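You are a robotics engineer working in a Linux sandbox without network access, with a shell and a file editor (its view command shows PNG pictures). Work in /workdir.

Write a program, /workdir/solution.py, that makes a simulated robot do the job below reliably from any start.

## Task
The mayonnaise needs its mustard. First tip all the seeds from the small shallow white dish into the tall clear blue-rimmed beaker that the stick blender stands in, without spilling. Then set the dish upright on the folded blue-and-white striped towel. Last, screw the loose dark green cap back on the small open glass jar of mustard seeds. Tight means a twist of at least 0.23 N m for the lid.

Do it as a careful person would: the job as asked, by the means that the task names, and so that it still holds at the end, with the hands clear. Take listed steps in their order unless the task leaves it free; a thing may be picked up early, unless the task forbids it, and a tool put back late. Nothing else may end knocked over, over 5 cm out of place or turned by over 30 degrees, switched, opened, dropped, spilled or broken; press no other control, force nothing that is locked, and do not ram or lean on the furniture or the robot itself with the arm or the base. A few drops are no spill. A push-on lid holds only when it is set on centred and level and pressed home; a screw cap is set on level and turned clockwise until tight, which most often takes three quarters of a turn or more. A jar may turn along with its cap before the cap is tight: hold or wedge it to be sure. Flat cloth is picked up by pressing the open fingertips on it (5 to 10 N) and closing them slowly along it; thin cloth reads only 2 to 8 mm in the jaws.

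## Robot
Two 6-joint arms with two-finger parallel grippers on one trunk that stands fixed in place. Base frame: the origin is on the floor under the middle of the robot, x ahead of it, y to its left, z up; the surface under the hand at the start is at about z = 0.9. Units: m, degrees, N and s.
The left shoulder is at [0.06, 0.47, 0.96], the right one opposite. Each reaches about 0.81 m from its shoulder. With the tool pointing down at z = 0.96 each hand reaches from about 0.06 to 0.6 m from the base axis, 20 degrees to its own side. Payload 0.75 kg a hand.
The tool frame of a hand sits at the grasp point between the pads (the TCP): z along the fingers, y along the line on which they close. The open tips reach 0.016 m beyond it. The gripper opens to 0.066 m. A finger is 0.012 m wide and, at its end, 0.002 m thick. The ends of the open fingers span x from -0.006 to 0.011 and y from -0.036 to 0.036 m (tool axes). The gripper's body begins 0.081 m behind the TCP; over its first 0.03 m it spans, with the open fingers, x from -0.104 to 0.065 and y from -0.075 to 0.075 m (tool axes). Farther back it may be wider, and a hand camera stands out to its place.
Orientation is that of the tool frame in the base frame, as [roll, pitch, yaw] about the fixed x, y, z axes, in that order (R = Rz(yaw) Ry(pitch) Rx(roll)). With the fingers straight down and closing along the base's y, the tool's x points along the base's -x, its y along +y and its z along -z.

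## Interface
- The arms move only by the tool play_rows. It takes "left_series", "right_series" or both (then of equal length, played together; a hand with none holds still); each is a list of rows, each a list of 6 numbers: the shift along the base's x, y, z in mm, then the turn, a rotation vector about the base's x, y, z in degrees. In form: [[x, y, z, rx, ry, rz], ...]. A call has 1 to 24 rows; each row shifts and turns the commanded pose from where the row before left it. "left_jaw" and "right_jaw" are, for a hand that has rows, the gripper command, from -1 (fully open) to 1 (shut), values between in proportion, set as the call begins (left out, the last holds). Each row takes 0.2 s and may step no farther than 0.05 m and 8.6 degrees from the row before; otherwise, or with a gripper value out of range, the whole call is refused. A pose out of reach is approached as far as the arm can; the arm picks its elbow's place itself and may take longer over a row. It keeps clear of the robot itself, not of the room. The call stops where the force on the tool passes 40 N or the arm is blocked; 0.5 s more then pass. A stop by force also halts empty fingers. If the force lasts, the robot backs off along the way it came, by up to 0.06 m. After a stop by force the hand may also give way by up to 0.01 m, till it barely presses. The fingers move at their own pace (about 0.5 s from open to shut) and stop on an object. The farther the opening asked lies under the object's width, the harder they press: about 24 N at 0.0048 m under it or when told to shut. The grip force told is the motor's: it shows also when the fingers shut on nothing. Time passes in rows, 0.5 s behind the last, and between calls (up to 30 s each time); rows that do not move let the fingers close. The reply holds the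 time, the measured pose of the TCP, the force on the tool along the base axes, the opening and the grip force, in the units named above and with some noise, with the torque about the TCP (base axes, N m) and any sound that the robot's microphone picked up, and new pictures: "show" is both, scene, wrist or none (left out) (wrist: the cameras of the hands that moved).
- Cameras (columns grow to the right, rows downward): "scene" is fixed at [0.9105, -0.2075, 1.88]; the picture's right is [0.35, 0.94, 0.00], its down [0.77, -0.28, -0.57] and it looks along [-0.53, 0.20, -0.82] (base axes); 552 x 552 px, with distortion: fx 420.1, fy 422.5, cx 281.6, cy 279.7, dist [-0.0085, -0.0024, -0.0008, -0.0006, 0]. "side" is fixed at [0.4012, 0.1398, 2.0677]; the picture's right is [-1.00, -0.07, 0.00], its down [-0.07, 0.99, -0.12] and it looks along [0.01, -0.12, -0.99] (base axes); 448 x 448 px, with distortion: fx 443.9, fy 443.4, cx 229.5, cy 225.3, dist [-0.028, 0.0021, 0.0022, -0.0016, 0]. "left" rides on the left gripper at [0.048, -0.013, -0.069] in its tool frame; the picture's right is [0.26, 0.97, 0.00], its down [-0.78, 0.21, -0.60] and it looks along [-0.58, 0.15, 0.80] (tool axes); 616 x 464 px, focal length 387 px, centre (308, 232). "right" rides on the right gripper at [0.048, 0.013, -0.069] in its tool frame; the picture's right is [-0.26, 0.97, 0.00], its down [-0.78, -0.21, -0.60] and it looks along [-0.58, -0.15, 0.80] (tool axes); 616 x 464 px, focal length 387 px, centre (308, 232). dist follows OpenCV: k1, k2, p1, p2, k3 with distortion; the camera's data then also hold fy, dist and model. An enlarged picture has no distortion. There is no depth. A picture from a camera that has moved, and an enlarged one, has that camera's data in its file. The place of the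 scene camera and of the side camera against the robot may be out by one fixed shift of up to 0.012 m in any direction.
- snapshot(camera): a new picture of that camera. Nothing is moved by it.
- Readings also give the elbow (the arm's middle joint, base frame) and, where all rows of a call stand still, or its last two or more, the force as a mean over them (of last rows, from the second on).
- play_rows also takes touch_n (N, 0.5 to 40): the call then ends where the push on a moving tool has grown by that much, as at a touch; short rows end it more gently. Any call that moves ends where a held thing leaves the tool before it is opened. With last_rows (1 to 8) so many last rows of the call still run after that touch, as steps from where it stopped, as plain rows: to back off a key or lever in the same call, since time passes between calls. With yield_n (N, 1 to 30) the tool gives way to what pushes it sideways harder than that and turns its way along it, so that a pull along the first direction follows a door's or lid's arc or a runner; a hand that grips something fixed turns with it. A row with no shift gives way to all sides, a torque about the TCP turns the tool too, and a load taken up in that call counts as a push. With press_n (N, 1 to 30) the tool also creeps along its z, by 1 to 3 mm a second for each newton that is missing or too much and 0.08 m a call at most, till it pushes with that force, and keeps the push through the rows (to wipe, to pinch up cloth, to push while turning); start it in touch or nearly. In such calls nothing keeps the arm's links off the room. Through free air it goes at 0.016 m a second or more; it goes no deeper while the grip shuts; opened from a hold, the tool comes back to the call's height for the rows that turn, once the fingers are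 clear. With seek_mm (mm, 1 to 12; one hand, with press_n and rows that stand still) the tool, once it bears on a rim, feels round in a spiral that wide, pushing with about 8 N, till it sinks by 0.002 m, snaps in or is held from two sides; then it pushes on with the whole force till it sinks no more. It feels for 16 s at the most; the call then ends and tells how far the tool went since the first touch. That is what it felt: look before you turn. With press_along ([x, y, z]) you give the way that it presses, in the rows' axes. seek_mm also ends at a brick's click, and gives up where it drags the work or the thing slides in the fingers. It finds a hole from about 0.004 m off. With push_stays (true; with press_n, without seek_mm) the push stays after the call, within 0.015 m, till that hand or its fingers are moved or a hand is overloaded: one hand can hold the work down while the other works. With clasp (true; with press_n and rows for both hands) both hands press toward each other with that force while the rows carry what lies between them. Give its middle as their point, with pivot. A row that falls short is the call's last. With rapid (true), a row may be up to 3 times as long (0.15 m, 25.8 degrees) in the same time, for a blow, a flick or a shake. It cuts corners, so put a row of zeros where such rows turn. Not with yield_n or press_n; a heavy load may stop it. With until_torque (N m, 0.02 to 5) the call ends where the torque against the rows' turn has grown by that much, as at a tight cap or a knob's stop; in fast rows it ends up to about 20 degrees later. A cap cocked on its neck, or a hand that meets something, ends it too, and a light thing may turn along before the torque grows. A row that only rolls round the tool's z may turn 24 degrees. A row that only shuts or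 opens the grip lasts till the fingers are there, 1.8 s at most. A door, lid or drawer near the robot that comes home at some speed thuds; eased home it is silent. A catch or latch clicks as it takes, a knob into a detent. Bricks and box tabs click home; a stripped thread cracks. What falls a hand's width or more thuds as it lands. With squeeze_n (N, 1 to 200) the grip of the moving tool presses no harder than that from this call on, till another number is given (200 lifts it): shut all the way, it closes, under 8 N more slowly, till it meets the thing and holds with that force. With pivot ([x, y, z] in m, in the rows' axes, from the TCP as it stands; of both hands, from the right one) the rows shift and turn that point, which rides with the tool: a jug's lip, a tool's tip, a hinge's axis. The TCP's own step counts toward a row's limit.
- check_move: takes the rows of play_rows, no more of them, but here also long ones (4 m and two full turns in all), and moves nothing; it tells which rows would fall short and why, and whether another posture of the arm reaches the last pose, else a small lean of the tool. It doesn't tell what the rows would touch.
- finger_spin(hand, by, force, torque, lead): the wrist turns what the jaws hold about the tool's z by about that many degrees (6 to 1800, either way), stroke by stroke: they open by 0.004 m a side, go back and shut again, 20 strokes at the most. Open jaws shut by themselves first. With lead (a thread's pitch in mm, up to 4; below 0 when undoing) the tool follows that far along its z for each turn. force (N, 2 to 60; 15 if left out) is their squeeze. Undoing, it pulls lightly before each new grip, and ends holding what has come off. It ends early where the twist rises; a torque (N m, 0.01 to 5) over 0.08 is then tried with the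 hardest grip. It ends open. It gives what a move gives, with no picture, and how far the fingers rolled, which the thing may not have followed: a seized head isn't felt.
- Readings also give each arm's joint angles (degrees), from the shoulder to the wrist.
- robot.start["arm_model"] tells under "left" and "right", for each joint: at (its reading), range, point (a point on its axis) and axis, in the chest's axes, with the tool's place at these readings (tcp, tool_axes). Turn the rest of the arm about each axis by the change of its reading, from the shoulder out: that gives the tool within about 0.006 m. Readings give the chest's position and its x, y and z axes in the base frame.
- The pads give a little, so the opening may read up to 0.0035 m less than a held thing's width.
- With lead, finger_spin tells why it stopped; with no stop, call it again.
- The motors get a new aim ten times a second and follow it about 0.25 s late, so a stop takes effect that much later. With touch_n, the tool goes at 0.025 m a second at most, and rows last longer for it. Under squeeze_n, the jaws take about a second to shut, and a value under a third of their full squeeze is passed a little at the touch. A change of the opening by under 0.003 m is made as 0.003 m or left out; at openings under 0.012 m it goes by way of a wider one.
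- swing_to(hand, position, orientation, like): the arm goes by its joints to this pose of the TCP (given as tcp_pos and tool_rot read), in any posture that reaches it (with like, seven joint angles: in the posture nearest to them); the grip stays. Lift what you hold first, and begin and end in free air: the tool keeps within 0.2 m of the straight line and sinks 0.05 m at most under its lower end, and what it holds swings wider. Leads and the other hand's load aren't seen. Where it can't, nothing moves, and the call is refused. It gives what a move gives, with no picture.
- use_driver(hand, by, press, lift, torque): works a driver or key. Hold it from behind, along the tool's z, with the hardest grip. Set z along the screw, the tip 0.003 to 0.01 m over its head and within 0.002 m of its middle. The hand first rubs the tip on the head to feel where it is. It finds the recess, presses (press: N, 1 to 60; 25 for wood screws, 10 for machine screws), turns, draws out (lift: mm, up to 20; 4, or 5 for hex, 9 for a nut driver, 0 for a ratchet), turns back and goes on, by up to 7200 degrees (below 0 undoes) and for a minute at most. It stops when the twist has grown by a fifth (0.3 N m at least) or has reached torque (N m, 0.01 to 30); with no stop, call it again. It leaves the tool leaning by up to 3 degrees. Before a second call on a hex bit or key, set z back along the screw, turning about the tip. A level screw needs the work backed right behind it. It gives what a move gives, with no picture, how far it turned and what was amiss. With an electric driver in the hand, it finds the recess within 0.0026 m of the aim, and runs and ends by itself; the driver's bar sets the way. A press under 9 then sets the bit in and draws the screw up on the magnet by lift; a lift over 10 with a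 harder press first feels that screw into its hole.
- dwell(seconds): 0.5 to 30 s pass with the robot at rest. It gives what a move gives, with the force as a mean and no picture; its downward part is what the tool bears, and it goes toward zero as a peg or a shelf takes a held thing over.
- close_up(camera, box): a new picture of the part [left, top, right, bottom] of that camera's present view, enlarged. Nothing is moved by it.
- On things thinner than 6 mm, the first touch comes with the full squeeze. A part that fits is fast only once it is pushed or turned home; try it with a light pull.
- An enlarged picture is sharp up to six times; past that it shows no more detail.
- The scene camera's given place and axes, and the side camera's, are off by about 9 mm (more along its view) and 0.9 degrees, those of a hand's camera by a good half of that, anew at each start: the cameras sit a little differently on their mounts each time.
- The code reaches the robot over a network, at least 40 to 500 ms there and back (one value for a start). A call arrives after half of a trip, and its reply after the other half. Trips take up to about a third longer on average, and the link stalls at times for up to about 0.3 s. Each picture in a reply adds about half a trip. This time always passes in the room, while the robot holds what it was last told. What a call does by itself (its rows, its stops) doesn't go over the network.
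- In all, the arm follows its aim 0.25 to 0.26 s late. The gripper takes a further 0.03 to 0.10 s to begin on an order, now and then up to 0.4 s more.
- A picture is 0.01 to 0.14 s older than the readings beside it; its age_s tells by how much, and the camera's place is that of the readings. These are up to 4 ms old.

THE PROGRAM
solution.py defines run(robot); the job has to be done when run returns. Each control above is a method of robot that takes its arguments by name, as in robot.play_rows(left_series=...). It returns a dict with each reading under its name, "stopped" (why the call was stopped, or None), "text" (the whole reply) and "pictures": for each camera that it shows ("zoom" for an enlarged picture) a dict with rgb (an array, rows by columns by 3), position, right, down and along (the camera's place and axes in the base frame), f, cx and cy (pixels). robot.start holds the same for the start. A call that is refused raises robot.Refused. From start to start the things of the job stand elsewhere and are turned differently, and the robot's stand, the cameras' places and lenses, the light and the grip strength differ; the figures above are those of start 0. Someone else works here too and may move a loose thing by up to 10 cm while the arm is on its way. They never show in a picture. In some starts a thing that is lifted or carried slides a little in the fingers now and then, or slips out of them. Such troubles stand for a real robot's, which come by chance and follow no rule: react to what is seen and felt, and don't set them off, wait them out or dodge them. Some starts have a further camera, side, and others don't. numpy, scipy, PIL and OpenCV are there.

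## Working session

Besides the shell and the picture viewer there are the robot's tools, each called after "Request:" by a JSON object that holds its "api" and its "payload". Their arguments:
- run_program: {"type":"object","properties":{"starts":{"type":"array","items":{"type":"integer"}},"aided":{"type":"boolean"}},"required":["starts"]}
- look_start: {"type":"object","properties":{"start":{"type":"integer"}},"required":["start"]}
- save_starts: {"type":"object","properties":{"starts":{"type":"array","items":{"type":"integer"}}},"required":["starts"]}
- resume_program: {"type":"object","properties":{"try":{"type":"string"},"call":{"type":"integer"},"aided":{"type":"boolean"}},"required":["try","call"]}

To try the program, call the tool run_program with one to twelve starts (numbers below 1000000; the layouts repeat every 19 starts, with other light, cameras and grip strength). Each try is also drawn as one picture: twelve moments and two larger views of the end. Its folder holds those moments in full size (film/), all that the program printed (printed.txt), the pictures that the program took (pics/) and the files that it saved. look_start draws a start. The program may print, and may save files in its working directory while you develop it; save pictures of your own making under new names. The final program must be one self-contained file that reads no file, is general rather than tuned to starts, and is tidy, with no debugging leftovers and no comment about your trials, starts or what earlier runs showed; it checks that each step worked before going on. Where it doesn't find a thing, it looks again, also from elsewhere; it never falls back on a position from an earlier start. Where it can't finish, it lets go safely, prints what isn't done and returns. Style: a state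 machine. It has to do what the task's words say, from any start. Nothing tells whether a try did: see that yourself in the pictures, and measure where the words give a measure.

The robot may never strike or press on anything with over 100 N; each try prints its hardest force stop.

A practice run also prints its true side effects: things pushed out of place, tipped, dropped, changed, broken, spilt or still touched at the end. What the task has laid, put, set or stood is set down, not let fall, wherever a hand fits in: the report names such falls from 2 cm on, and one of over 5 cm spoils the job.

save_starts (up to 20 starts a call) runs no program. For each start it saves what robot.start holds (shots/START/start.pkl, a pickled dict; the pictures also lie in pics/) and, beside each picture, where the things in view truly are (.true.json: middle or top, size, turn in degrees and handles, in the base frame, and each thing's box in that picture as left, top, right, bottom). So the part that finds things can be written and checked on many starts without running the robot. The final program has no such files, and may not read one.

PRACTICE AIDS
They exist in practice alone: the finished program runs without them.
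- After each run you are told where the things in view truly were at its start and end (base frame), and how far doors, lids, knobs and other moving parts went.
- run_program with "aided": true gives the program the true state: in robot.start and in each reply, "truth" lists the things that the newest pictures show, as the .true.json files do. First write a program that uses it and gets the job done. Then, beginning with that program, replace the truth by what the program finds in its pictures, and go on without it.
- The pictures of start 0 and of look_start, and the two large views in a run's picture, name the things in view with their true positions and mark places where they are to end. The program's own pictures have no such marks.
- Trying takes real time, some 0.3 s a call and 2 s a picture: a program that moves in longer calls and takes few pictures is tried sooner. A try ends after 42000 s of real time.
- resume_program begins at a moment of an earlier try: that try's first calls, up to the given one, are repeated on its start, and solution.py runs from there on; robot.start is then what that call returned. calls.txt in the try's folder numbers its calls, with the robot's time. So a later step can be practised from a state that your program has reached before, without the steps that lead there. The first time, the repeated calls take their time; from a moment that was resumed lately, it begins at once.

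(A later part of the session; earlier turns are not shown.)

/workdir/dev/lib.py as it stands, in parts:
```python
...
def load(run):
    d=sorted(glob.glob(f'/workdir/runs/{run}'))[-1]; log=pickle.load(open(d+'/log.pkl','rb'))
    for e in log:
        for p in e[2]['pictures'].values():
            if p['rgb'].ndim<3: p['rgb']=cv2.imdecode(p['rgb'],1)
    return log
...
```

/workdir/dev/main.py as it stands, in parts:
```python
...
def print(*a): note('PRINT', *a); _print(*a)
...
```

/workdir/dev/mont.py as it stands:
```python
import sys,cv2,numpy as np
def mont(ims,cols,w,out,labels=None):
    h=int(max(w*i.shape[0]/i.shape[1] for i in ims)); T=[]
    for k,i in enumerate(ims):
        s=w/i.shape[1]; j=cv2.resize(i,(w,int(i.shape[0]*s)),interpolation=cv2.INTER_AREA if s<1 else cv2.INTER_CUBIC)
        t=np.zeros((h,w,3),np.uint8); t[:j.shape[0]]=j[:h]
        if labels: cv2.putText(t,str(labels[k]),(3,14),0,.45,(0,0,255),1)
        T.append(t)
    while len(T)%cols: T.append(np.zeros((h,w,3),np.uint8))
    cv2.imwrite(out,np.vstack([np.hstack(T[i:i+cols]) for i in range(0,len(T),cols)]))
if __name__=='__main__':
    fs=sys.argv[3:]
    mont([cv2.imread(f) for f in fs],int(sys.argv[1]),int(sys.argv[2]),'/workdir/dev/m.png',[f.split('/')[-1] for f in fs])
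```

```bash
cd /workdir && cat src/40_finders.py src/50_world.py src/60_room.py
```

```text
# --------------------------------------------------------------------------------------
# Finding things by their colours, on a plan of the counter drawn from one picture
# --------------------------------------------------------------------------------------

PLAN_STEP = 0.002
PLAN = np.stack(np.meshgrid(np.arange(0.15, 0.95, PLAN_STEP), np.arange(-0.62, 0.66, PLAN_STEP)), -1)
TOWEL_SIDE, TOWEL_HEIGHT = 0.161, 0.016
# The blender leans out over the beaker's rim: (distance from the beaker's axis, height, radius).
BLENDER = np.array([(0.040, 0.15, 0.009), (0.044, 0.165, 0.009)]
                   + [(0.058 + 0.25 * (z - 0.19), z, 0.031) for z in np.arange(0.19, 0.37, 0.02)])


def ramp(values, low, high):
    return np.clip((values - low) / (high - low), 0, 1).astype(np.float32)


def telltale(view, name):
    """From 0 to 1 for each pixel: how much it has the colour that gives the thing away."""
    level = view.grey + 0.3
    if name == "cap":
        return ramp(view.teal / level, 0.04, 0.12)
    if name == "jar":
        return ramp(view.amber / level, 0.12, 0.25)
    if name == "dish":
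        tinted = np.maximum(np.maximum(view.teal, view.blue), 0.5 * view.amber) / level
        return ramp(blurred(view.grey, 0.8), 0.68, 0.52) * ramp(blurred(tinted, 1.5), 0.15, 0.09)
    if name == "beaker":
        return ramp(view.blue / level, 0.015, 0.1)
    return ramp(view.blue / level, 0.08, 0.18)


# The telltale patch of each thing: (its height, radii that it fills, radii that it leaves bare).
PATCHES = {
    "cap": (0.012, (0, 0.017), [(0.03, 0.045)]),
    "jar": (0.068, (0, 0.016), [(0.035, 0.05)]),
    "dish": (0.008, (0, 0.018), [(0.031, 0.042)]),
    "beaker": (0.153, (0.0495, 0.0545), [(0.038, 0.046), (0.058, 0.066)]),
    "towel": (TOWEL_HEIGHT, (0, 0.075), [(0.12, 0.135)]),
}


def on_plan(view, image, z, plan=PLAN):
    pixels = view.project(np.concatenate([plan, np.full(plan.shape[:2] + (1,), z)], -1))
    return sampled(image * view.free, pixels)


def counter_front(view):
    """The x at which the pale counter begins."""
    pale = on_plan(view, ramp(view.grey, 0.5, 0.7), COUNTER_Z)[np.abs(PLAN[:, 0, 1]) < 0.3]
    return PLAN[0, np.argmax(pale.mean(0) > 0.5), 0]


def likely_places(view, name, counter_z, count=3):
    """The places on the counter where the picture most suggests the thing, best first."""
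    height, filled, bare = PATCHES[name]
    cells = int(bare[-1][1] / PLAN_STEP)
    radii = np.hypot(*np.mgrid[-cells:cells + 1, -cells:cells + 1]) * PLAN_STEP
    inside = (radii >= filled[0]) & (radii <= filled[1])
    outside = np.any([(radii >= a) & (radii <= b) for a, b in bare], axis=0)
    score = cv2.filter2D(on_plan(view, telltale(view, name), counter_z + height), -1,
                         inside / inside.sum() - outside / outside.sum())
    places = []
    while len(places) < count and score.max() > 0.12:
        best = PLAN[np.unravel_index(score.argmax(), score.shape)]
        places.append(np.r_[best, counter_z])
        score[norm(PLAN - best) < 1.5 * bare[-1][1]] = 0
    return places


def mouth_offset(view, point):
    """How far beside the point the cap's mouth lies, seen from below, and how clearly its rim shows."""
    grid = np.stack(np.meshgrid(*[np.linspace(-0.036, 0.036, 401)] * 2), -1)
    nearness = unit(grid) @ unit((view.frame[:3, 3] - point)[:2])
    inner, outer = (steps * np.exp(-0.5 * steps ** 2) for steps in (norm(grid) - [[[0.0177]], [[0.0194]]]) / 0.0005)
    rim = inner * (nearness > 0.5) - outer * (np.abs(nearness + 0.25) < 0.4)
    teal = on_plan(view, ramp(view.teal / (view.grey + 0.1), 0.02, 0.16), point[2], point[:2] + grid)
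    score = cv2.filter2D(teal, -1, rim / rim[rim > 0].sum()) * (norm(grid) < 0.014)
    return np.r_[grid[np.unravel_index(score.argmax(), score.shape)], 0], score.max()


def colour_share(view, name, frame):
    """How much of its telltale patch a thing in this pose shows."""
    height, (inner, outer), _ = PATCHES[name]
    patch = np.vstack([ring(r, height) for r in np.linspace(inner, outer, 6)[1:-1]])
    pixels = view.project(apply(frame, patch))
    free = sampled(view.free, pixels)
    return np.sum(sampled(telltale(view, name), pixels) * free) / max(free.sum(), 1)


def towel_fit(view, guess):
    """The square that covers most blue stripes and least bare counter; hidden parts count for nothing."""
    span = np.arange(-0.24, 0.24, PLAN_STEP)
    plan = np.stack(np.meshgrid(span, span), -1) + guess[:2]
    z = guess[2] + TOWEL_HEIGHT / 2
    blue = on_plan(view, telltale(view, "towel"), z, plan)
    cloth = cv2.morphologyEx(blue, cv2.MORPH_CLOSE, cv2.getStructuringElement(cv2.MORPH_ELLIPSE, (11, 11)))
    known = np.maximum(on_plan(view, ramp(view.grey, 0.45, 0.6), z, plan), cloth)
    evidence = cloth - known * (1 - cloth)
    grid = np.mgrid[-60:61, -60:61].transpose(1, 2, 0)[..., ::-1] * PLAN_STEP
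    best = None
    for yaw in range(0, 90, 5):
        square = (np.abs(grid @ about(2, yaw)[:2, :2]).max(2) < TOWEL_SIDE / 2).astype(np.float32)
        square /= square.sum()
        score = cv2.filter2D(evidence, -1, square, borderType=cv2.BORDER_CONSTANT) - 0.05 * norm(plan - guess[:2])
        if best is None or score.max() > best[0].max():
            best = score, square
    score, square = best
    cell = np.unravel_index(score.argmax(), score.shape)
    shown, covered, striped = (cv2.filter2D(layer, -1, square)[cell] for layer in (known, cloth, blue))
    alike = plan[score > score.max() - 0.02]
    information = np.zeros((6, 6))
    information[:2, :2] = np.linalg.inv(np.cov(alike.T, bias=True) + 0.005 ** 2 * np.eye(2))
    match = covered / max(shown, 0.01) * (0.4 < striped / max(covered, 0.01) < 0.93)
    return Fit(pose(np.r_[alike.mean(0), guess[2]]), match, shown, information)


def blender_spheres(beaker, azimuth):
    centres = beaker + BLENDER[:, :1] * heading(azimuth) + BLENDER[:, 1:2] * UP
    return centres, BLENDER[:, 2]


def blender_votes(view, beaker, azimuths):
    """For each way that the blender might lean, how dark the picture is where its body would be."""
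    dark = ramp(view.grey, 0.55, 0.35) - 0.5
    votes = []
    for azimuth in azimuths:
        body = blender_spheres(beaker, azimuth)[0][3:, None] + ring(0.022, 0, 12)
        votes.append(sampled(dark * view.free, view.project(body)).mean())
    return np.array(votes)


# --------------------------------------------------------------------------------------
# What is known: one Kalman filter over the joints' and cameras' errors and the things' places
# --------------------------------------------------------------------------------------

THINGS = ("dish", "jar", "cap", "beaker", "towel")
# The radius and the height that each thing takes up.
FOOTPRINT = {"dish": (0.043, 0.03), "jar": (0.022, 0.104), "cap": (0.02, 0.018), "beaker": (0.056, 0.155),
             "towel": (0.1, TOWEL_HEIGHT)}
TILT_DOUBT = {"dish": 1.0, "jar": 0.5, "cap": 2.0, "beaker": 0.8, "towel": 30.0}
POSTURE_DOUBT = np.array([0.05, 0.1, 0.1, 0.3, 0.3, 0.3])


class World:
    def __init__(self):
        camera = [0.008] * 3 + [0.55] * 3
        joints = [0.8, 0.4, 0.4, 3.0, 2.0, 3.2]
        blocks = {"left": joints, "right": joints, "scene": camera, "side": camera, "counter": [0.004]}
        blocks.update({name: [1.0, 1.0] for name in THINGS})
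        ends = np.cumsum([len(doubts) for doubts in blocks.values()])
        self.part = {key: slice(end - len(blocks[key]), end) for key, end in zip(blocks, ends)}
        self.state = np.zeros(ends[-1])
        self.doubt = np.diag(np.concatenate(list(blocks.values())) ** 2)
        self.mount, self.last_posture = {}, {}
        self.frames = {}
        self.front = self.free_depth = 0.0
        self.leans = np.arange(-180.0, 180.0, 4.0)
        self.lean_votes = np.zeros(len(self.leans))
        for hand in HANDS:
            # However the joints err, the fingertips lie within some millimetres of their reading.
            working = pose(SHOULDER[hand] + 0.5 * X, pointing(0, 90))
            slopes = tool_slopes(hand, postures(hand, working)[0])[:3] / 0.004
            block = self.part[hand]
            self.doubt[block, block] = np.linalg.inv(np.linalg.inv(self.doubt[block, block]) + slopes.T @ slopes)

    @property
    def counter_z(self):
        return COUNTER_Z + self.state[self.part["counter"]][0]

    @property
    def blender_azimuth(self):
        return self.leans[gaussian_filter1d(self.lean_votes, 2, mode="wrap").argmax()]

    def place(self, name):
        return self.frames[name][:3, 3].copy()

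    def support(self, name, place):
        """How far above the counter the thing stands at that place."""
        if name == "towel" or "towel" not in self.frames:
            return 0.0
        return TOWEL_HEIGHT * (norm((place - self.place("towel"))[:2]) < TOWEL_SIDE / 2)

    def gaps_round(self, name, places):
        """How much bare counter would be left round the thing at each of these places."""
        gaps = [places[..., 0] - self.front - 0.015, self.free_depth - 0.025 - places[..., 0]]
        gaps += [norm((places - self.place(other))[..., :2]) - FOOTPRINT[other][0]
                 for other in self.frames if other != name]
        return np.min(gaps, axis=0) - FOOTPRINT[name][0]

    def joint_errors(self, hand):
        return self.state[self.part[hand]]

    def camera_frame(self, view, state=None):
        errors = (self.state if state is None else state)[self.part[view.camera]]
        if view.camera in HANDS:
            return tool_pose(view.camera, view.joints_read + errors) @ self.mount[view.camera]
        return nudged(view.given, errors)

    def set_moved(self, name, frame):
        self.frames[name] = frame
        self.doubt = self._loosened(name)

    def change_posture(self, hand, joints_read):
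        """An arm errs a little differently in each posture."""
        travel = min(np.abs(joints_read - self.last_posture.get(hand, joints_read)).max() / 60, 2)
        self.doubt[self.part[hand], self.part[hand]] += np.diag(POSTURE_DOUBT ** 2) * travel
        self.last_posture[hand] = joints_read

    def seems_moved(self, name, view, fit):
        sighting = self._sighting(name, view, fit)
        return self._surprise(self.doubt, *sighting) > self._surprise(self._loosened(name), *sighting) + 11

    def take_in(self, name, view, fit, moved):
        """Learn from a sighting of a thing that stands upright; False if it can't be that."""
        doubt = self._loosened(name) if moved else self.doubt
        miss, slopes, noise = self._sighting(name, view, fit)
        surprise = self._surprise(doubt, miss, slopes, noise)
        if surprise > 45:
            return False
        gain = doubt @ slopes.T @ np.linalg.inv(slopes @ doubt @ slopes.T + noise * max(1, surprise / 10))
        self.state = self.state - gain @ miss
        doubt = doubt - gain @ slopes @ doubt
        self.doubt = (doubt + doubt.T) / 2
        view.frame = self.camera_frame(view)
        self.frames[name] = pose(np.r_[self.state[self.part[name]], self.counter_z + self.support(name, fit.place)])
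        if name != "beaker":
            self.free_depth = max(self.free_depth, self.place(name)[0] + 0.09)
        return True

    def _sighting(self, name, view, fit):
        """How the sighting differs from what is known, how that depends on the state, and its noise."""
        seen, raised = inverse(view.frame) @ fit.frame, self.support(name, fit.place)

        def misses(state):
            frame = self.camera_frame(view, state) @ seen
            foot = np.r_[state[self.part[name]], COUNTER_Z + raised + state[self.part["counter"]]]
            return np.r_[frame[:3, 3] - foot, np.degrees([-frame[1, 2], frame[0, 2]])]

        miss = misses(self.state)
        slopes = np.column_stack([(misses(self.state + d) - miss) * 1e4 for d in 1e-4 * np.eye(len(self.state))])
        return miss, slopes, self._noise(name, view, fit, raised)

    @staticmethod
    def _surprise(doubt, miss, slopes, noise):
        return miss @ np.linalg.solve(slopes @ doubt @ slopes.T + noise, miss)

    def _loosened(self, name):
        doubt = self.doubt.copy()
        doubt[self.part[name], self.part[name]] += np.eye(2)
        return doubt

    @staticmethod
    def _noise(name, view, fit, raised):
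        vague = np.diag(np.array([0.2, 0.2, 0.2, 30, 30, 1]) ** -2.0)
        noise = np.linalg.inv(fit.information + vague)[:5, :5]
        height = PATCHES[name][0]
        sight = fit.place + height * UP - view.frame[:3, 3]
        wobble = 0.2 if view.camera in HANDS else 0.03
        tilt = TILT_DOUBT[name] + 3 * (raised > 0)
        sources = [np.r_[0.01 * sight / max(fit.shown, 0.2) ** 2, 0, 0], np.r_[0, 0, 0.003 * (raised > 0), 0, 0]]
        for axis in np.eye(3):
            sources += [np.r_[0.0007 * axis, 0, 0],
                        wobble * np.r_[np.radians(np.cross(axis, sight)), axis[:2]],
                        tilt * np.r_[np.radians(np.cross(axis, -height * UP)), axis[:2]]]
        return noise + np.array(sources).T @ np.array(sources)


# --------------------------------------------------------------------------------------
# Clearance. Bodies are sets of balls, each a row of x, y, z and radius.
# --------------------------------------------------------------------------------------

# A finger in tool axes, with y counted outward from the jaw's face.
FINGER_BALLS = np.array([(4, 3, 11, 6), (3, 5, -3, 10), (1, 10, -23, 16), (0, 16, -46, 22), (0, 16, -66, 23)]) / 1000
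PALM_BALLS = np.array([(x, y, -101, 22) for x in (-15, 15) for y in (-55, -20, 20, 55)]
                      + [(x, y, z, 15) for x, z in ((-96, -111), (-78, -119)) for y in (-10, 10)]
                      + [(-50, 0, -130, 24), (0, 0, -140, 35), (0, 0, -190, 38)]) / 1000
CAMERA_BALL = {"left": (0.052, -0.014, -0.075, 0.016), "right": (0.052, 0.014, -0.075, 0.016)}
CLUTTER_HEIGHT = 0.12

# A held thing, with its pose in the tool frame as last seen and as it was taken.
Load = collections.namedtuple("Load", "name frame taken", defaults=[None])


def balls(centres, radius):
    return np.concatenate([centres, np.broadcast_to(radius, centres.shape[:-1])[..., None]], -1)


LOAD_BALLS = {"dish": np.vstack([balls(ring(0.035, 0.022, 16), 0.009), balls(ring(0.02, 0.009, 8), 0.01)]),
              "jar": balls(np.outer([0.022, 0.05, 0.082], UP), 0.023),
              "cap": balls(ring(0.01, 0.009, 6), 0.01)}


def hand_balls(hand, width, load=None):
    """The hand with what it holds, in tool axes."""
    finger = FINGER_BALLS + [0, width / 2, 0, 0]
    parts = [finger, finger * [1, -1, 1, 1], PALM_BALLS, CAMERA_BALL[hand]]
    if load is not None:
        parts.append(balls(apply(load.frame, LOAD_BALLS[load.name][:, :3]), LOAD_BALLS[load.name][:, 3]))
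    return np.vstack(parts)


def arm_balls(hand, q, body):
    """The hand's body and the forearm, for each posture."""
    tool, elbow = tool_pose(hand, q), elbow_place(hand, q)[..., None, :]
    centres = body[:, :3] @ tool[..., :3, :3].swapaxes(-1, -2) + tool[..., None, :3, 3]
    wrist = tool[..., None, :3, 3] - WRIST_TO_TCP * tool[..., None, :3, 2]
    forearm = elbow + np.linspace(0, 0.85, 7)[:, None] * (wrist - elbow)
    return np.concatenate([balls(centres, body[:, 3]), balls(forearm, 0.04)], -2)


class Room:
    """What one arm has to keep clear of. Behind the things of the job the counter counts as crowded."""

    def __init__(self, world, hand, body, other_arm, ignore=()):
        self.hand, self.body, self.floor, self.back = hand, body, world.counter_z, world.free_depth
        standing = {name: (*world.place(name)[:2], *FOOTPRINT[name]) for name in world.frames}
        self.posts = np.array([post for name, post in standing.items() if name not in ignore]).reshape(-1, 4)
        self.balls = other_arm
        if "beaker" in standing:
            self.balls = np.vstack([other_arm, balls(*blender_spheres(world.place("beaker"), world.blender_azimuth))])

    def clearance(self, q):
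        """The smallest gap round the arm in each posture. The counter's height is known best."""
        mine = arm_balls(self.hand, q, self.body)
        height = mine[..., 2] - self.floor
        gaps = np.minimum(height + 0.008, self._gap(self.back - mine[..., 0], height - CLUTTER_HEIGHT))
        for x, y, radius, top in self.posts:
            gaps = np.minimum(gaps, self._gap(np.hypot(mine[..., 0] - x, mine[..., 1] - y) - radius, height - top))
        for ball in self.balls:
            gaps = np.minimum(gaps, norm(mine[..., :3] - ball[:3]) - ball[3])
        return (gaps - mine[..., 3]).min(-1)

    def cost(self, q, least=0.006):
        """Strain and nearness for each posture; infinite where it is out of reach or too near."""
        cost = strain(q)
        reached = np.isfinite(cost)
        gap = self.clearance(q[reached])
        cost[reached] += np.where(gap > least, 4 * np.exp((least - gap) / 0.008), np.inf)
        return cost

    def route(self, start, goal):
        """A way through free air by the joints, raised as far as needed; None if there is none."""
        ends = self.clearance(np.array([start, goal]))
        best, best_gap = None, -0.012
        for rise, fall in sorted(itertools.product((0, 7, 14, 24, 36), repeat=2), key=sum):
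            over = [start - rise * LOWER, goal - fall * LOWER]
            path = np.vstack([joint_line(a, b) for a, b in zip([start] + over, over + [goal]) if np.any(a != b)]
                             or [goal])
            tips = tool_pose(self.hand, path)[:, :3, 3]
            along = np.r_[0, np.cumsum(norm(np.diff(tips, axis=0)))]
            wanted = np.minimum(np.minimum(ends[0] + 0.15 * along, ends[1] + 0.15 * (along[-1] - along)), 0.035)
            gap = (self.clearance(path) - wanted).min()
            if gap > -0.003:
                return path
            if gap > best_gap:
                best, best_gap = path, gap
        return best

    @staticmethod
    def _gap(beside, above):
        return np.hypot(np.maximum(beside, 0), np.maximum(above, 0)) + np.minimum(np.maximum(beside, above), 0)
```

```bash
cd /workdir && cat src/70_eyes.py src/75_plans.py; cat dev/main.py dev/trace.py dev/lib.py dev/build.sh dev/ed.py dev/n.sh
```

```text
# --------------------------------------------------------------------------------------
# Looking
# --------------------------------------------------------------------------------------

LEAST_COLOUR = {"dish": 0.3, "jar": 0.25, "cap": 0.5, "beaker": 0.15, "towel": 0.0}
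ROCKING = {"dish": 3.0, "cap": 1.5}    # degrees by which a held thing may lean against a finger
LEAST_MATCH = {"dish": 0.85, "jar": 0.7, "cap": 0.8, "beaker": 0.65, "towel": 0.8}


class Eyes:
    def __init__(self, link, world, arms):
        self.link, self.world, self.arms = link, world, arms
        views = {camera: View(picture, camera) for camera, picture in link.readings["pictures"].items()}
        self.fixed = {camera: views[camera] for camera in ("scene", "side") if camera in views}
        self.nominal = {hand: inverse(arms[hand].tool_read) @ views[hand].given for hand in HANDS}
        self.dish_is_empty = False
        world.front = max(counter_front(view) for view in self.fixed.values())

    def calibrate(self, arm):
        shots = []
        for opening in (0.05, FULL_OPENING):
            arm.set_jaws(opening, show="wrist")
            shots.append((View(self.link.readings["pictures"][arm.hand]), arm.width))
        mount, share = camera_mount(arm.hand, self.nominal[arm.hand], shots)
        self.world.mount[arm.hand] = mount
        return share

    def view(self, camera, box=None, hide_arms=True):
        """A new picture, with the camera where it truly is and the robot masked out."""
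        if box is None:
            view = View(self.link.call("snapshot", camera=camera)["pictures"][camera], camera)
        else:
            view = View(self.link.call("close_up", camera=camera, box=box)["pictures"]["zoom"], camera)
        if camera in HANDS:
            tool_read = view.given @ inverse(self.nominal[camera])
            view.joints_read = joints_near(camera, self.arms[camera].joints_read, tool_read)
            self.world.change_posture(camera, view.joints_read)
        view.frame = self.world.camera_frame(view)
        for hand, arm in self.arms.items():
            if hand == camera:
                hide_fingers(view, hand, self.tool_of(view), arm.width)
            elif hide_arms:
                view.hide_balls(arm.balls())
        return view

    def tool_of(self, view):
        return view.frame @ inverse(self.world.mount[view.camera])

    def enlarged(self, camera, point, radius):
        """The part of a fixed camera's view round that point; None if it lies outside."""
        whole = self.fixed[camera]
        whole.frame = self.world.camera_frame(whole)
        middle = whole.project(point)
        if np.any(middle < 5) or np.any(middle > whole.size - 5):
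            return None
        half = int(np.clip(radius * whole.scale_at(point), whole.size[0] / 12, whole.size[1] / 3))
        middle = np.clip(middle.astype(int), half, whole.size - half)
        return self.view(camera, np.r_[middle - half, middle + half].tolist())

    def sighted(self, name, view, guess, doubt):
        """Whether the view shows the thing standing near the guess. The world learns from it."""
        world, known = self.world, name in self.world.frames
        if name == "towel":
            fit = towel_fit(view, guess)
        else:
            fit = fitted(view, SHAPES[name], pose([*guess[:2], world.counter_z + world.support(name, guess)]), doubt)
        if known and norm(fit.place - world.place(name)) < 0.015:
            alike = fit.match > 0.6 and fit.shown > 0.3
        else:
            emptied = name == "dish" and self.dish_is_empty
            alike = (fit.match > LEAST_MATCH[name] - 0.08 * known and fit.shown > 0.5
                     and (emptied or colour_share(view, name, fit.frame) >= LEAST_COLOUR[name]))
        if not alike:
            return False
        moved = not known or world.seems_moved(name, view, fit)
        if moved and known and view.camera in HANDS:
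            # The arm may err instead; a fixed camera can tell.
            moved = not self.spot(name)
        if not world.take_in(name, view, fit, moved):
            return False
        if name == "beaker":
            world.lean_votes += blender_votes(view, world.place(name), world.leans)
        return True

    def guesses(self, name, view):
        """Where to look for the thing: where it was last, then where its colours show."""
        places = likely_places(view, name, self.world.counter_z, 5)
        if name not in self.world.frames:
            return places
        last = self.world.place(name)
        return [last] + [place for place in places if 0.015 < norm(place - last) < 0.2]

    def spot(self, name, cameras=1):
        """Look for the thing with the fixed cameras, until so many of them have seen it."""
        seen = 0
        for camera in self.fixed:
            whole = self.view(camera)
            for guess in self.guesses(name, whole)[:1 if seen else None]:
                radius, height = FOOTPRINT[name]
                view = whole if name == "towel" else self.enlarged(camera, guess + 0.7 * height * UP, 0.06 + radius)
                if view is not None and self.sighted(name, view, guess, 0.035):
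                    seen += 1
                    break
            if seen == cameras:
                break
        return seen > 0

    def glance(self, arm, name, doubt=0.025):
        """Look for the thing with the hand's camera, from where the hand is."""
        view = self.view(arm.hand)
        if arm.load is not None and arm.load.name != name:
            outline = view.project(SHAPES[arm.load.name].body(self.tool_of(view) @ arm.load.frame))
            view.hide(cv2.convexHull(outline.astype(np.float32)))
        return any(self.sighted(name, view, guess, doubt) for guess in self.guesses(name, view))

    def load_seen(self, arm):
        """Find anew how the held thing sits in the fingers; False if it doesn't show there."""
        view, name = self.view(arm.hand, hide_arms=False), arm.load.name
        tool = self.tool_of(view)
        fit = fitted_in_hand(view, SHAPES[name], tool @ arm.load.taken, tool @ pose(FINGERTIP), ROCKING[name])
        if fit.match < 0.4 or fit.shown < 0.1:
            return False
        arm.load = arm.load._replace(frame=inverse(tool) @ fit.frame)
        return True

    def seeds_left(self, arm):
        """How much of the held dish's floor shows the seeds' colour."""
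        view = self.view(arm.hand)
        return colour_share(view, "dish", self.tool_of(view) @ arm.load.frame)

    def cap_beside_neck(self, height):
        """How far the cap, at that height on the held jar, is off its neck; None if the right hand can't see."""
        view = self.view("right", hide_arms=False)
        jar = fitted(view, SHAPES["jar"], self.tool_of(view) @ self.arms["right"].load.frame, 0.006, 3.0)
        offset, clearness = mouth_offset(view, apply(jar.frame, height * UP))
        return offset if jar.match > 0.5 and clearness > 0.12 else None

    def cap_near(self, guess):
        """The cap's pose close to the guess, seen from the left hand; None if it doesn't show there."""
        view = self.view("left", hide_arms=False)
        fit = fitted(view, SHAPES["cap"], guess, 0.01, 8.0)
        return fit.frame if fit.match > 0.6 and colour_share(view, "cap", fit.frame) > 0.4 else None


# --------------------------------------------------------------------------------------
# Plans: choices of posture, weighed by strain, nearness to things and the way there
# --------------------------------------------------------------------------------------

ALL_ROUND = np.arange(-180.0, 180.0, 10.0)
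WALL_SLOPE, PINCH_DEPTH, PINCH_OPENING = 74.0, 0.012, 0.024
# The cap's lower edge above the jar's foot.
CAP_HOVER, CAP_OVER_RIM, CAP_ON_RIM, CAP_SET_ON, CAP_TIGHT = 0.114, 0.1035, 0.1, 0.089, 0.086
STROKE, THREAD_PITCH = 120.0, 0.003
FULL_TILT = 116.0


def ranked(cost, count):
    """The indices of the lowest finite costs."""
    order = np.argsort(cost, axis=None)[:count]
    return [np.unravel_index(i, cost.shape) for i in order if np.isfinite(cost.flat[i])]


def detour(q, start):
    return np.nan_to_num(np.abs(q - start)).sum(-1) / 400


def lookout(room, mount, point, start, distance=0.2):
    """A posture that shows the point from above, between the fingers; None if there is none."""
    sight = unit(FINGERTIP + 0.005 * UP - mount[:3, 3])
    swing, dip, roll = np.meshgrid([-25.0, 0, 25], np.arange(30.0, 95, 10), np.arange(-150.0, 151, 30))
    rot = pointing(azimuth_of(point - SHOULDER[room.hand]) + swing, dip, roll)
    q = postures(room.hand, pose(point - rot @ (mount[:3, 3] + distance * sight), rot))[0]
    cost = room.cost(q, 0.02) + detour(q, start) + np.abs(np.degrees(np.arcsin(-rot[..., 2, :] @ sight)) - 58) / 20
    return next((q[i] for i in ranked(cost, 1)), None)


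def rim_grip(side, lean):
    """The tool's pose in the dish's frame for a pinch on the rim, with the hand's camera on the upper side."""
    down = about(1, WALL_SLOPE) @ X
    y = side * np.cross(down, Y)
    z = np.cos(np.radians(lean)) * down + side * np.sin(np.radians(lean)) * Y
    rot = np.column_stack([np.cross(y, z), y, z])
    return pose([-0.0408, side * lean / 8000, 0.03] + PINCH_DEPTH * down - rot @ FINGERTIP, rot)


RIM_GRIPS = [(rim_grip(side, lean), dislike) for side, lean, dislike in
             ((1, 35, 0.0), (-1, 35, 0.5), (1, 15, 1.0), (-1, 15, 1.5), (-1, 44, 1.5))]


def pinch_depth(in_hand):
    """How far below the rim the fingertips hold the dish."""
    return SHAPES["dish"].height - apply(inverse(in_hand), FINGERTIP)[2]


def pouring(world, lip, azimuth, tilt, rise):
    """Poses of the dish, tilted toward the azimuth, with that point of its rim over the beaker's free side."""
    rot = about(2, azimuth) @ about(1, tilt) @ about(2, -lip)
    belly = np.array([(-0.018, 0, -0.03), (-0.009, 0, -0.022), (-0.002, 0, -0.013), (0.001, 0, -0.002)])
    hang = -(about(1, tilt)[..., 2, :] @ belly.T).min(-1)
    aim = world.place("beaker") - 0.017 * heading(world.blender_azimuth) - 0.008 * heading(azimuth)
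    # While no seed can leave yet, the dish stays back, where the arm reaches more easily.
    back = 0.05 * ramp(tilt, 52, 20)[..., None] * unit((SHOULDER["left"] - world.place("beaker")) * [1, 1, 0])
    aim = aim + back + (SHAPES["beaker"].height + rise + hang)[..., None] * UP
    return pose(aim - (rot @ (0.0415 * heading(lip) + 0.03 * UP)[..., None])[..., 0], rot)


def ways_to_pour(world, room, in_hand):
    """Joint paths from level to tipped out, each with its cost, best first. The dish may veer as it tilts."""
    def rated(lip, azimuth, rise, share):
        q = postures(room.hand, pouring(world, lip, azimuth, FULL_TILT * share, rise) @ inverse(in_hand))[0]
        return q, room.cost(q) + 50 * rise + ramp(np.abs(lip), 70, 110)

    lips, rises, shares = np.arange(-110.0, 111, 10), np.array([0.018, 0.03]), np.linspace(0, 1, 9)
    _, table = rated(*np.meshgrid(lips, ALL_ROUND, rises, shares, indexing="ij"))
    veers = np.array(list(itertools.product(range(-6, 7, 2), repeat=2)))
    cost = np.array([np.max([np.roll(table[..., k], np.round(veer * (0.75 - share)).astype(int), (0, 1))
                             for k, share in enumerate(shares)], axis=0) + 0.04 * norm(veer) for veer in veers])
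    ways, shares = [], np.linspace(0, 1, 30)
    for veer, lip, azimuth, rise in ranked(cost, 30):
        angles = np.c_[[lips[lip], ALL_ROUND[azimuth]]] + 10 * np.outer(veers[veer], shares - 0.75)
        q, costs = rated(*angles, rises[rise], shares)
        if np.isfinite(costs).all() and np.abs(np.diff(q, axis=0)).max() < 12:
            ways.append((costs.max() + 0.04 * norm(veers[veer]), q))
    return sorted(ways, key=lambda way: way[0])[:8]


def level_carry(room, in_hand, start, goal):
    """A joint path between two postures on which the held thing stays upright; None if there is none."""
    first, last = tool_pose(room.hand, np.array([start, goal])) @ in_hand
    first = upright(first, first[:3, 3])
    height = max(first[2, 3], last[2, 3]) + 0.01
    for inward, early in itertools.product((0.0, 0.04, 0.1), (0.0, 0.5)):
        over = nudged(first, np.r_[inward * unit(SHOULDER[room.hand] - first[:3, 3]),
                                   early * change_between(first, last)[3:]])
        over[2, 3] = height
        frames = straight(first, over, 0.012, 4.0) + straight(over, last, 0.012, 4.0)
        path = joint_path(room.hand, start, frames @ inverse(in_hand))
        if path is not None and np.abs(path[-1] - goal).max() < 1:
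            gaps = room.clearance(path)
            if gaps.min() > min(gaps[0] - 0.001, 0.01):
                return path
    return None


def ways_to_pinch(room, place, grip, start):
    """Postures that pinch the dish standing there with this grip, each with its cost, best first."""
    heights = np.array([0.0, 0.02, 0.05])[:, None] * UP
    q = postures(room.hand, pose(place + heights, about(2, ALL_ROUND)[:, None]) @ grip)[0]
    q[np.abs(np.diff(q, axis=1)).max((1, 2)) > 40] = np.nan
    cost = room.cost(q).max(-1) + 0.3 * detour(q[:, 0], start)
    return [(cost[i], q[i][0]) for i in ranked(cost, 10)]


def way_to_set_down(room, places, in_hand, start):
    """The posture a little over the first of these places that the held thing can be stood on, and the place."""
    heights = np.array([0.012, 0.04])[:, None] * UP
    for place in places:
        q = postures(room.hand, pose(place + heights, about(2, ALL_ROUND)[:, None]) @ inverse(in_hand))[0]
        q[np.abs(q[:, 1] - q[:, 0]).max(1) > 40] = np.nan
        for i in ranked(room.cost(q).max(-1) + detour(q[:, 1], start), 1):
            return q[i][1], place
    return None, None


def jar_grip(place, azimuth):
    """The tool's pose for holding the jar from the side, low enough to leave its neck to the other hand."""
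    rot = pointing(azimuth, 10.0)
    return pose(place + 0.059 * UP - 0.004 * rot[..., 2], rot)


def before_jar(place, azimuth):
    return jar_grip(place - 0.065 * heading(azimuth) + 0.012 * UP, azimuth)


def ways_to_hold_jar(room, place, work_place):
    """The best sides from which to take and move the jar: the cost, the azimuth and the postures on the way."""
    azimuths = azimuth_of(place - SHOULDER[room.hand]) + np.arange(-45.0, 46, 7.5)
    tools = [before_jar(place, azimuths), jar_grip(place, azimuths), jar_grip(work_place, azimuths)]
    q = postures(room.hand, np.stack(tools, 1))
    q[np.abs(np.diff(q, axis=2)).max((2, 3)) > 40] = np.nan
    cost = room.cost(q).max(-1) + np.nan_to_num(np.abs(q[..., 1, 3])) / 100
    return [(cost[i], azimuths[i[1]], q[i]) for i in ranked(cost, 3)]


def cap_grip(frame, azimuth, ahead=0.0):
    """The tool's pose for holding the cap from above, the fingertips short of its lower edge."""
    rot = pointing(azimuth, 90.0)
    return frame @ pose(0.02 * UP - ahead * rot[..., 0], rot)


def way_to_screw(room, jar):
    """The cost and the first azimuth of the stroke that has most room over the jar."""
    heights = np.array([CAP_TIGHT, CAP_HOVER])[:, None] * UP
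    q = postures(room.hand, cap_grip(jar @ pose(heights), ALL_ROUND[:, None]))[0]
    cost = room.cost(q).max(-1)
    cost = np.max([np.roll(cost, k) for k in range(int(STROKE / 10) + 1)], axis=0)
    return next(((cost[i], ALL_ROUND[i]) for i in ranked(cost, 1)), (np.inf, None))


def way_to_reach_cap(room, frame, start, above):
    """The cost and the azimuth of the best grip on a cap in this pose, coming from so far above it."""
    heights = np.array([0.0, above])[:, None] * UP
    q = postures(room.hand, cap_grip(frame @ pose(heights), ALL_ROUND[:, None]))[0]
    cost = room.cost(q).max(-1) + detour(q[:, 0], start)
    return next(((cost[i], ALL_ROUND[i]) for i in ranked(cost, 1)), (np.inf, None))



def _fmt(n):
    t = TRUE.get(n)
    return f"{t['centre']} yaw {t['yaw']:.0f} tilt {t.get('tilt')}" if t else ''
def _wrap(cls, name, before=None, after=None):
    f = getattr(cls, name)
    def g(self, *a, **k):
        if before: before(self, *a, **k)
        r = f(self, *a, **k)
        if after: after(self, r, *a, **k)
        return r
    setattr(cls, name, g)
for _s in State:
    if hasattr(Job, _s.name.lower()): _wrap(Job, _s.name.lower(), lambda self, _n=_s.name: (note('=====', _n, 't', self.link.readings['clock']), _checkpoint(self, _n)))
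FITS = []
CHECK = {}
def _checkpoint(job, name):
    d = dict(state=name, world=job.world.__dict__, true=TRUE, readings={k: v for k, v in job.link.readings.items() if k not in ('pictures', 'truth')},
             arms={h: {k: (tuple(v) if isinstance(v, tuple) else v) for k, v in a.__dict__.items() if k not in ('link', 'world')} for h, a in job.arms.items()},
             job={k: v for k, v in job.__dict__.items() if not isinstance(v, (Link, World, Arm, Eyes)) and k != 'arms'}, dish_arm=job.dish_arm.hand,
             eyes={k: v for k, v in job.eyes.__dict__.items() if k not in ('link', 'world', 'arms', 'fixed')}, cams=list(job.eyes.fixed))
    CHECK[len(LOG) - 1] = pickle.dumps(d)
def _restore(robot, blob):
    global FIRST_STATE
    d = pickle.loads(blob)
    class R:
        Refused = robot.Refused
        def __getattr__(s, k): return getattr(robot, k)
    r = R(); r.start = dict(d['readings'], pictures={c: robot.snapshot(camera=c)['pictures'][c] for c in d['cams'] + ['left']})
    r.start['pictures']['right'] = r.start['pictures']['left']
    job = Job(r); job.world.__dict__.update(d['world']); job.__dict__.update(d['job']); job.eyes.__dict__.update(d['eyes']); TRUE.update(d['true'])
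    for h, a in job.arms.items():
        a.__dict__.update(d['arms'][h]); a.load = a.load and Load(*a.load)
    job.dish_arm = job.arms[d['dish_arm']]; FIRST_STATE = State[d['state']]
    note('RESUMED; extra calls', len(d['cams']) + 1)
    return job
BLOB = None
_fitted, _towel_fit = fitted, towel_fit
def fitted(view, shape, guess, *a):
    f = _fitted(view, shape, guess, *a); FITS.append(f)
    LOG[-1][3].setdefault('fits', []).append(([n for n, s in SHAPES.items() if s is shape][0], view.frame.copy(), guess, a, f.frame, f.match, f.shown)); LOG[-1][3]['free'] = cv2.imencode('.png', (view.free * 255).astype(np.uint8))[1]
    return f
_fih = fitted_in_hand
def fitted_in_hand(view, shape, guess, *a):
    f = _fih(view, shape, guess, *a); FITS.append(f)
    LOG[-1][3].setdefault('fits', []).append(([n for n, s in SHAPES.items() if s is shape][0], view.frame.copy(), guess, a, f.frame, f.match, f.shown)); LOG[-1][3]['free'] = cv2.imencode('.png', (view.free * 255).astype(np.uint8))[1]
    return f
def towel_fit(view, guess):
    f = _towel_fit(view, guess); FITS.append(f); return f
_STACK = []; _CHI = [0]
def _t_before(self, name, view, fit, moved):
    _CHI[0] = f"chi {self._surprise(self._loosened(name) if moved else self.doubt, *self._sighting(name, view, fit)):.0f}" + (' MOVED' if moved and name in self.frames else '')
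_wrap(World, 'take_in', _t_before)
def _s_after(self, r, name, view, guess, doubt):
    f = FITS[_STACK.pop()]; t = TRUE.get(name)
    p = self.world.place(name) if r else f.place
    note('see' if r else '  no', name, view.camera, f'm{f.match:.2f} s{f.shown:.2f} c{colour_share(view, name, f.frame):.2f}', ((p[:2] - t['centre'][:2]) * 1e3).round(1) if t else p.round(3), _CHI[0]); _CHI[0] = ''
_wrap(Eyes, 'sighted', lambda *a: _STACK.append(len(FITS)), _s_after)
def _l_after(self, r, arm, view=None):
    f = FITS[-1]; n = arm.load.name; w = arm.tool @ arm.load.frame
    note('held' if r else 'NOT held', n, f'm{f.match:.2f} s{f.shown:.2f} w{arm.width*1e3:.1f} F{arm.reading("grip_force"):.0f}', f'depth {pinch_depth(arm.load.frame)*1e3:.1f}' if n == 'dish' else (arm.load.frame[:3, 3] * 1e3).round(1), apply(w, SHAPES[n].height / 2 * UP).round(3), f'tilt {angle_between(w[:3, 2], UP):.0f} |', _fmt(n))
_wrap(Eyes, 'load_seen', None, _l_after)
def _rel():
    c, j = TRUE.get('cap'), TRUE.get('jar')
    return f"| true {((np.array(c['centre']) - j['centre']) * 1e3).round() + [0, 0, 41]} tilt {c.get('tilt')} rel yaw {wrapped(c['yaw'] - j['yaw']):.0f} jar yaw {j['yaw']:.0f} tilt {j.get('tilt')} z {j['centre'][2]}" if c and j else ''
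JOB = []
_wrap(Job, '__init__', lambda self, r: JOB.append(self))
def _c_after(self, r, guess):
    f = FITS[-1]
    note('on jar' if r is not None else 'not on jar', f'm{f.match:.2f} s{f.shown:.2f}', ((f.place - guess[:3, 3] + CAP_SET_ON * UP) * 1e3).round(1), f'tilt {angle_between(f.axis, UP):.1f} turned {JOB[-1].turned:.0f}', _rel())
_wrap(Eyes, 'cap_near', None, _c_after)
_mo = mouth_offset
def mouth_offset(view, point):
    r = _mo(view, point); f = FITS[-1]
    LOG[-1][3]['mouth'] = dict(point=point, r=r, true=pickle.dumps(TRUE), left=inverse(JOB[-1].sighted_jar()) @ JOB[-1].left.held, cap=JOB[-1].left.held)
    note('mouth', (r[0][:2] * 1e3).round(1), f'clear {r[1]:.2f} jar m{f.match:.2f} s{f.shown:.2f}', np.degrees(f.axis[:2]).round(1), f'z {f.place[2]:.4f}'); return r
def _b_after(self, r, *a, **k):
    NOTES.pop(); f = FITS[-1]; note('cap at', (r * 1e3).round(1), f'm{f.match:.2f} tilt {tilt_of(self.left.held):.0f} in hand', (self.left.load.frame[:3, 3] * 1e3).round(1), _rel())
_wrap(Job, 'bring_cap_to', None, _b_after)
def _tw(self, r):
    c, j = TRUE.get('cap'), TRUE.get('jar'); t = f' {r:.2f}' + (f"({wrapped(c['yaw'] - j['yaw']):.0f},{j['yaw']:.0f})" if c and j else '')
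    if ' twist ' in NOTES[-1]: NOTES[-1] += t
    else: note('twist' + t)
_wrap(Job, 'twist', None, _tw)
def _sl(self, r, arm):
    note('seeds left', r); LOG[-1][3]['seeds'] = dict(cam=inverse(arm.load.frame) @ self.world.mount[arm.hand], tool=inverse(arm.load.frame), width=arm.width)
_wrap(Eyes, 'seeds_left', None, _sl)
_wrap(Eyes, 'calibrate', None, lambda self, r, arm: note('mount', arm.hand, r))
_print = print
def print(*a): note('PRINT', *a); _print(*a)
_run = run
def run(robot):
    try: _restore(robot, BLOB).run() if BLOB else _run(robot)
    except Exception: note(traceback.format_exc()); _print('CRASH')
    try:
        e = JOB[-1].eyes
        for c in e.fixed: e.enlarged(c, e.world.place('beaker') + .03 * UP, .13)
        e.enlarged('scene', np.array([.47, .08, .92]), .25)
    except Exception: note(traceback.format_exc())
    note('END', *[f'\n   {n} {_fmt(n)}' for n in THINGS if n in TRUE])
    finish(); pickle.dump(CHECK, open('check.pkl', 'wb'))

# ---- development tracing (not part of the final program) ----
import pickle, time, traceback
np.set_printoptions(precision=4, suppress=True, linewidth=200)
NAMES = dict(dish='dish of mustard seeds', jar='mustard seed jar', cap='lid', beaker='blending beaker', towel='folded tea towel')
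LOG, TRUE, NOTES = [], {}, []
def note(*a):
    NOTES.append(f'[{len(LOG)-1}] ' + ' '.join(f'{x:.3f}' if isinstance(x, (float, np.floating)) else str(x) for x in a))
def _truth(r):
    t = r.get('truth')
    if t:
        if isinstance(t, dict):
            t = t.get('things') or [x for v in t.values() for x in (v['things'] if isinstance(v, dict) else v)]
        for x in t:
            for k, n in NAMES.items():
                if x['name'] == n: TRUE[k] = x
_init = Link.__init__
def _i(self, robot):
    _init(self, robot); LOG.append(['start', {}, robot.start, {}]); _truth(robot.start)
Link.__init__ = _i
_call = Link.call
def _c(self, control, **k):
    r = _call(self, control, **k); LOG.append([control, k, r, {}]); _truth(r)
    if r.get('stopped'): note('STOPPED', control, r['stopped'])
    for line in r['text'].split('\n'):
        if 'sound' in line or 'heard' in line: note('SOUND', line)
    return r
Link.call = _c
def finish():
    for e in LOG:
        e[2] = dict(e[2]); e[2]['pictures'] = {c: dict(p, rgb=cv2.imencode('.png', np.asarray(p['rgb']))[1]) for c, p in (e[2].get('pictures') or {}).items()}
    pickle.dump(LOG, open('log.pkl', 'wb')); open('notes.txt', 'w').write('\n'.join(NOTES) + '\n')
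import glob,sys,pickle,json
sys.path.insert(0,'/workdir/dev')
for _f in sorted(glob.glob('/workdir/src/*.py')): exec(compile(open(_f).read(),_f,'exec'))
from mont import mont
np.set_printoptions(precision=4,suppress=True,linewidth=200)
def rpose(r,h): return pose(r[h+'_tcp_pos'],Rotation.from_euler('xyz',r[h+'_tool_rot'],degrees=True).as_matrix())
def truth(s):
    T={}
    for f in glob.glob(f'/workdir/shots/{s%19}/pics/*.true.json'):
        for t in json.load(open(f))['things']: T[t['name']]=t
    return {k:np.array(T[n]['centre'][:2]+[.9]) for k,n in NAMES.items()}
NAMES=dict(dish='dish of mustard seeds',jar='mustard seed jar',cap='lid',beaker='blending beaker',towel='folded tea towel')
def hand_view(r,h,mount,key=None):
    t=rpose(r,h); v=View(r['pictures'][key or h],h); v.frame=t@mount; hide_fingers(v,h,t,r[h+'_width']); v.rgb=r['pictures'][key or h]['rgb']; return v
def mount_of(log,h):
    r=log[0][2]; nom=inverse(rpose(r,h))@View(r['pictures'][h]).given
    sh=[(View(r['pictures'][h]),r[h+'_width']) for t,k,r in log if t in('start','width','home','over') and h in r['pictures'] and r[h+'_width']>.045]
    return camera_mount(h,nom,sh)
def draw(v,rgb,shape,frame,size=None):
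    pts,n,e=shape.outline(v,frame); u=v.project(apply(frame,pts)); c=(u.min(0)+u.max(0))/2; q=max(np.ptp(u,axis=0))*.6; k=(size or 300)/2/q
    M=np.array([[k,0,-(c[0]-q)*k],[0,k,-(c[1]-q)*k]]); im=cv2.warpAffine(rgb[...,::-1].copy(),M,(size or 300,)*2,flags=cv2.INTER_CUBIC)
    for p,ee in zip(u[::2]*k+M[:,2],e[::2]): cv2.circle(im,(int(p[0]*16),int(p[1]*16)),14,(0,0,255) if ee<2 else (0,255,0),-1,cv2.LINE_AA,4)
    return im
def load(run):
    d=sorted(glob.glob(f'/workdir/runs/{run}'))[-1]; log=pickle.load(open(d+'/log.pkl','rb'))
    for e in log:
        for p in e[2]['pictures'].values():
            if p['rgb'].ndim<3: p['rgb']=cv2.imdecode(p['rgb'],1)
    return log
def sheet(ims,cols,width,labels=None):
    out=[]
    H=int(width*max(i.shape[0]/i.shape[1] for i in ims))
    for k,i in enumerate(ims):
        i=cv2.resize(np.ascontiguousarray(i[...,::-1]),(width,int(width*i.shape[0]/i.shape[1])),interpolation=cv2.INTER_AREA); i=np.pad(i,((0,H-i.shape[0]),(0,0),(0,0)))
        if labels: cv2.putText(i,str(labels[k]),(3,14),0,.5,(0,0,255),1,cv2.LINE_AA)
        out.append(i)
    while len(out)%cols: out.append(out[0]*0)
    cv2.imwrite('/workdir/dev/m.png',np.vstack([np.hstack(out[i:i+cols]) for i in range(0,len(out),cols)]))
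def pics(log,idx): return [list(log[i][2]['pictures'].values())[0]['rgb'] for i in idx]
def overlay(log,i,k=-1,mask=True):
    e=log[i]; p=list(e[2]['pictures'].values())[0]; im=p['rgb'].copy()
    if 'fits' not in e[3]: return im
    n,vf,g,a,fr,m,s=e[3]['fits'][k]; v=View(p); v.frame=vf
    if mask:
        free=cv2.imdecode(e[3]['free'],0); im[cv2.Canny(free,50,100)>0]=(0,255,255)
    pts,_,ed=SHAPES[n].outline(v,fr)
    for u,ee in zip(v.project(apply(fr,pts))[::2],ed[::2]): cv2.circle(im,tuple(np.clip(u,-999,9999).astype(int).tolist()),2,(255,0,0) if ee<2 else (0,200,0),-1)
    return im
def logged_view(log,i,k=0):
    e=log[i]; c,p=list(e[2]['pictures'].items())[0]; v=View(p,e[1].get('camera')); v.frame=e[3]['fits'][k][1]; v.free=cv2.imdecode(e[3]['free'],0).astype(np.float32)/255; v.rgb=p['rgb']; return v,e[3]['fits'][k][2]
def job_at(run,state,n=0):
    C=pickle.load(open(sorted(glob.glob('/workdir/runs/'+run))[-1]+'/check.pkl','rb')); d=[x for x in map(pickle.loads,C.values()) if x['state']==state][n]
    j=Job.__new__(Job); j.link=Link.__new__(Link); j.link.readings=d['readings']; j.world=World(); j.world.__dict__.update(d['world']); j.__dict__.update(d['job'])
    j.arms={h:Arm(h,j.link,j.world) for h in HANDS}; j.left,j.right=j.arms['left'],j.arms['right']
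    for h,a in j.arms.items(): a.__dict__.update(d['arms'][h]); a.load=a.load and Load(*a.load)
    j.eyes=Eyes.__new__(Eyes); j.eyes.__dict__.update(d['eyes'],link=j.link,world=j.world,arms=j.arms); j.dish_arm=j.arms[d['dish_arm']]; return j
#!/bin/bash
cd /workdir && cat src/*.py dev/trace.py dev/main.py $1 > solution.py && python -c "import solution"
def sub(f,a,b):
    import glob
    f=glob.glob('/workdir/src/'+f+'*')[0] if f[0].isdigit() else f
    s=open(f).read(); assert s.count(a)==1,(f,a,s.count(a)); open(f,'w').write(s.replace(a,b))
def redef(f,name,new):
    """replace a def (method or function) by new text"""
    import glob,re
    f=glob.glob('/workdir/src/'+f+'*')[0]; L=open(f).read().split('\n')
    i=[k for k,l in enumerate(L) if re.match(r'\s*def '+name+r'\(',l)]; assert len(i)==1,(name,i); i=i[0]
    ind=len(L[i])-len(L[i].lstrip()); j=i+1
    while j<len(L) and (not L[j].strip() or len(L[j])-len(L[j].lstrip())>ind): j+=1
    while not L[j-1].strip(): j-=1
    new=new.strip('\n').split('\n') if new.strip() else []
    if not new:
        while not L[i-1].strip(): i-=1
    open(f,'w').write('\n'.join(L[:i]+new+L[j:]))
#!/bin/bash
# n.sh run [from [to]] : notes without the routine sightings
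sed -n "/${2:-SURVEY}/,/${3:-XXXX}/p" /workdir/runs/$1/notes.txt | grep -v "^\[[0-9]*\] \(see.*chi [0-9]*$\|  no\|mount\)" | cut -c1-${W:-190}
```

```bash
cd /workdir && ls runs; cat dev/t51.py; cat > dev/t53.py <<'E'
exec(open('/workdir/dev/lib.py').read())
import os
D=[]
for d in sorted(glob.glob('/workdir/runs/*')):
    if not os.path.exists(d+'/log.pkl'): continue
    if 'mouth' not in open(d+'/notes.txt').read(): continue
    log=load(os.path.basename(d))
    for i,e in enumerate(log):
        if 'mouth' in e[3]:
            m=e[3]['mouth']; T=pickle.loads(m['true'])
            D.append(dict(run=os.path.basename(d),i=i,pic=e[2]['pictures']['right'],fits=e[3]['fits'],free=e[3]['free'],m=m,T=T))
            print(os.path.basename(d),i,(m['r'][0][:2]*1e3).round(1),round(m['r'][1],2),'left',(m['left'][:3,3]*1e3).round(1),'true',((np.array(T['cap']['centre'])-T['jar']['centre'])*1e3).round(1)+[0,0,41])
pickle.dump(D,open('/workdir/dev/mouths.pkl','wb'))
E
python dev/t53.py 2>&1 | tail -60
```

```text
002_start13
003_start13
005_start0
005_start10
005_start2
005_start5
005_start7
005_start8
006_start0
006_start12
006_start2
007_start2
008_start0
008_start1
008_start2
008_start3
009_start3
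009_start8
010_start1
010_start3
010_start8
011_start1
011_start10
011_start7
012_start12
012_start9
013_start9
014_start9
015_start0
015_start1
015_start2
015_start3
015_start4
015_start9
016_start0
016_start3
016_start4
016_start9
017_start0
017_start3
017_start4
017_start9
exec(open('/workdir/dev/t50.py').read().split('for i in idx:\n')[0])
rows=[]
for i in idx[1:]:
    s=log[i][3]['st']; v=vw(i,s['cam']); T=pickle.loads(s['true']); neck=apply(J0.frame,.1*UP)
    g=shifted(s['cap'],neck-apply(s['jarL'],.1*UP)); p=np.r_[neck[:2],g[2,3]]
    o,sc=mouth_offset(v,p)
    print(i,f'{sc:.2f}',(o*1e3).round(1),'minus left',((o-g[:3,3]+p)*1e3).round(1),'true',((np.array(T['cap']['centre'])-T['jar']['centre'])*1e3).round()-[0,0,59])
    R=np.arange(.014,.023,.0001); P=np.array([ring(r,0,600) for r in R]); u=v.project(P+p+o); im=sampled(v.rgb,u); im=np.clip(im*2.,0,255).astype(np.uint8)
    im[[31,54],::6]=(255,0,0); t=sampled(ramp(v.teal / (v.grey + 0.1), 0.0, 0.4),u); rows.append(np.hstack([im,np.repeat(t[...,None]*255,3,2).astype(np.uint8)]))
cv2.imwrite('/workdir/dev/m.png',np.vstack(rows)[...,::-1])
Traceback (most recent call last):
  File "/workdir/dev/t53.py", line 6, in <module>
    if 'mouth' not in open(d+'/notes.txt').read(): continue
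                      ~~~~^^^^^^^^^^^^^^^^
FileNotFoundError: [Errno 2] No such file or directory: '/workdir/runs/002_start13/notes.txt'
```

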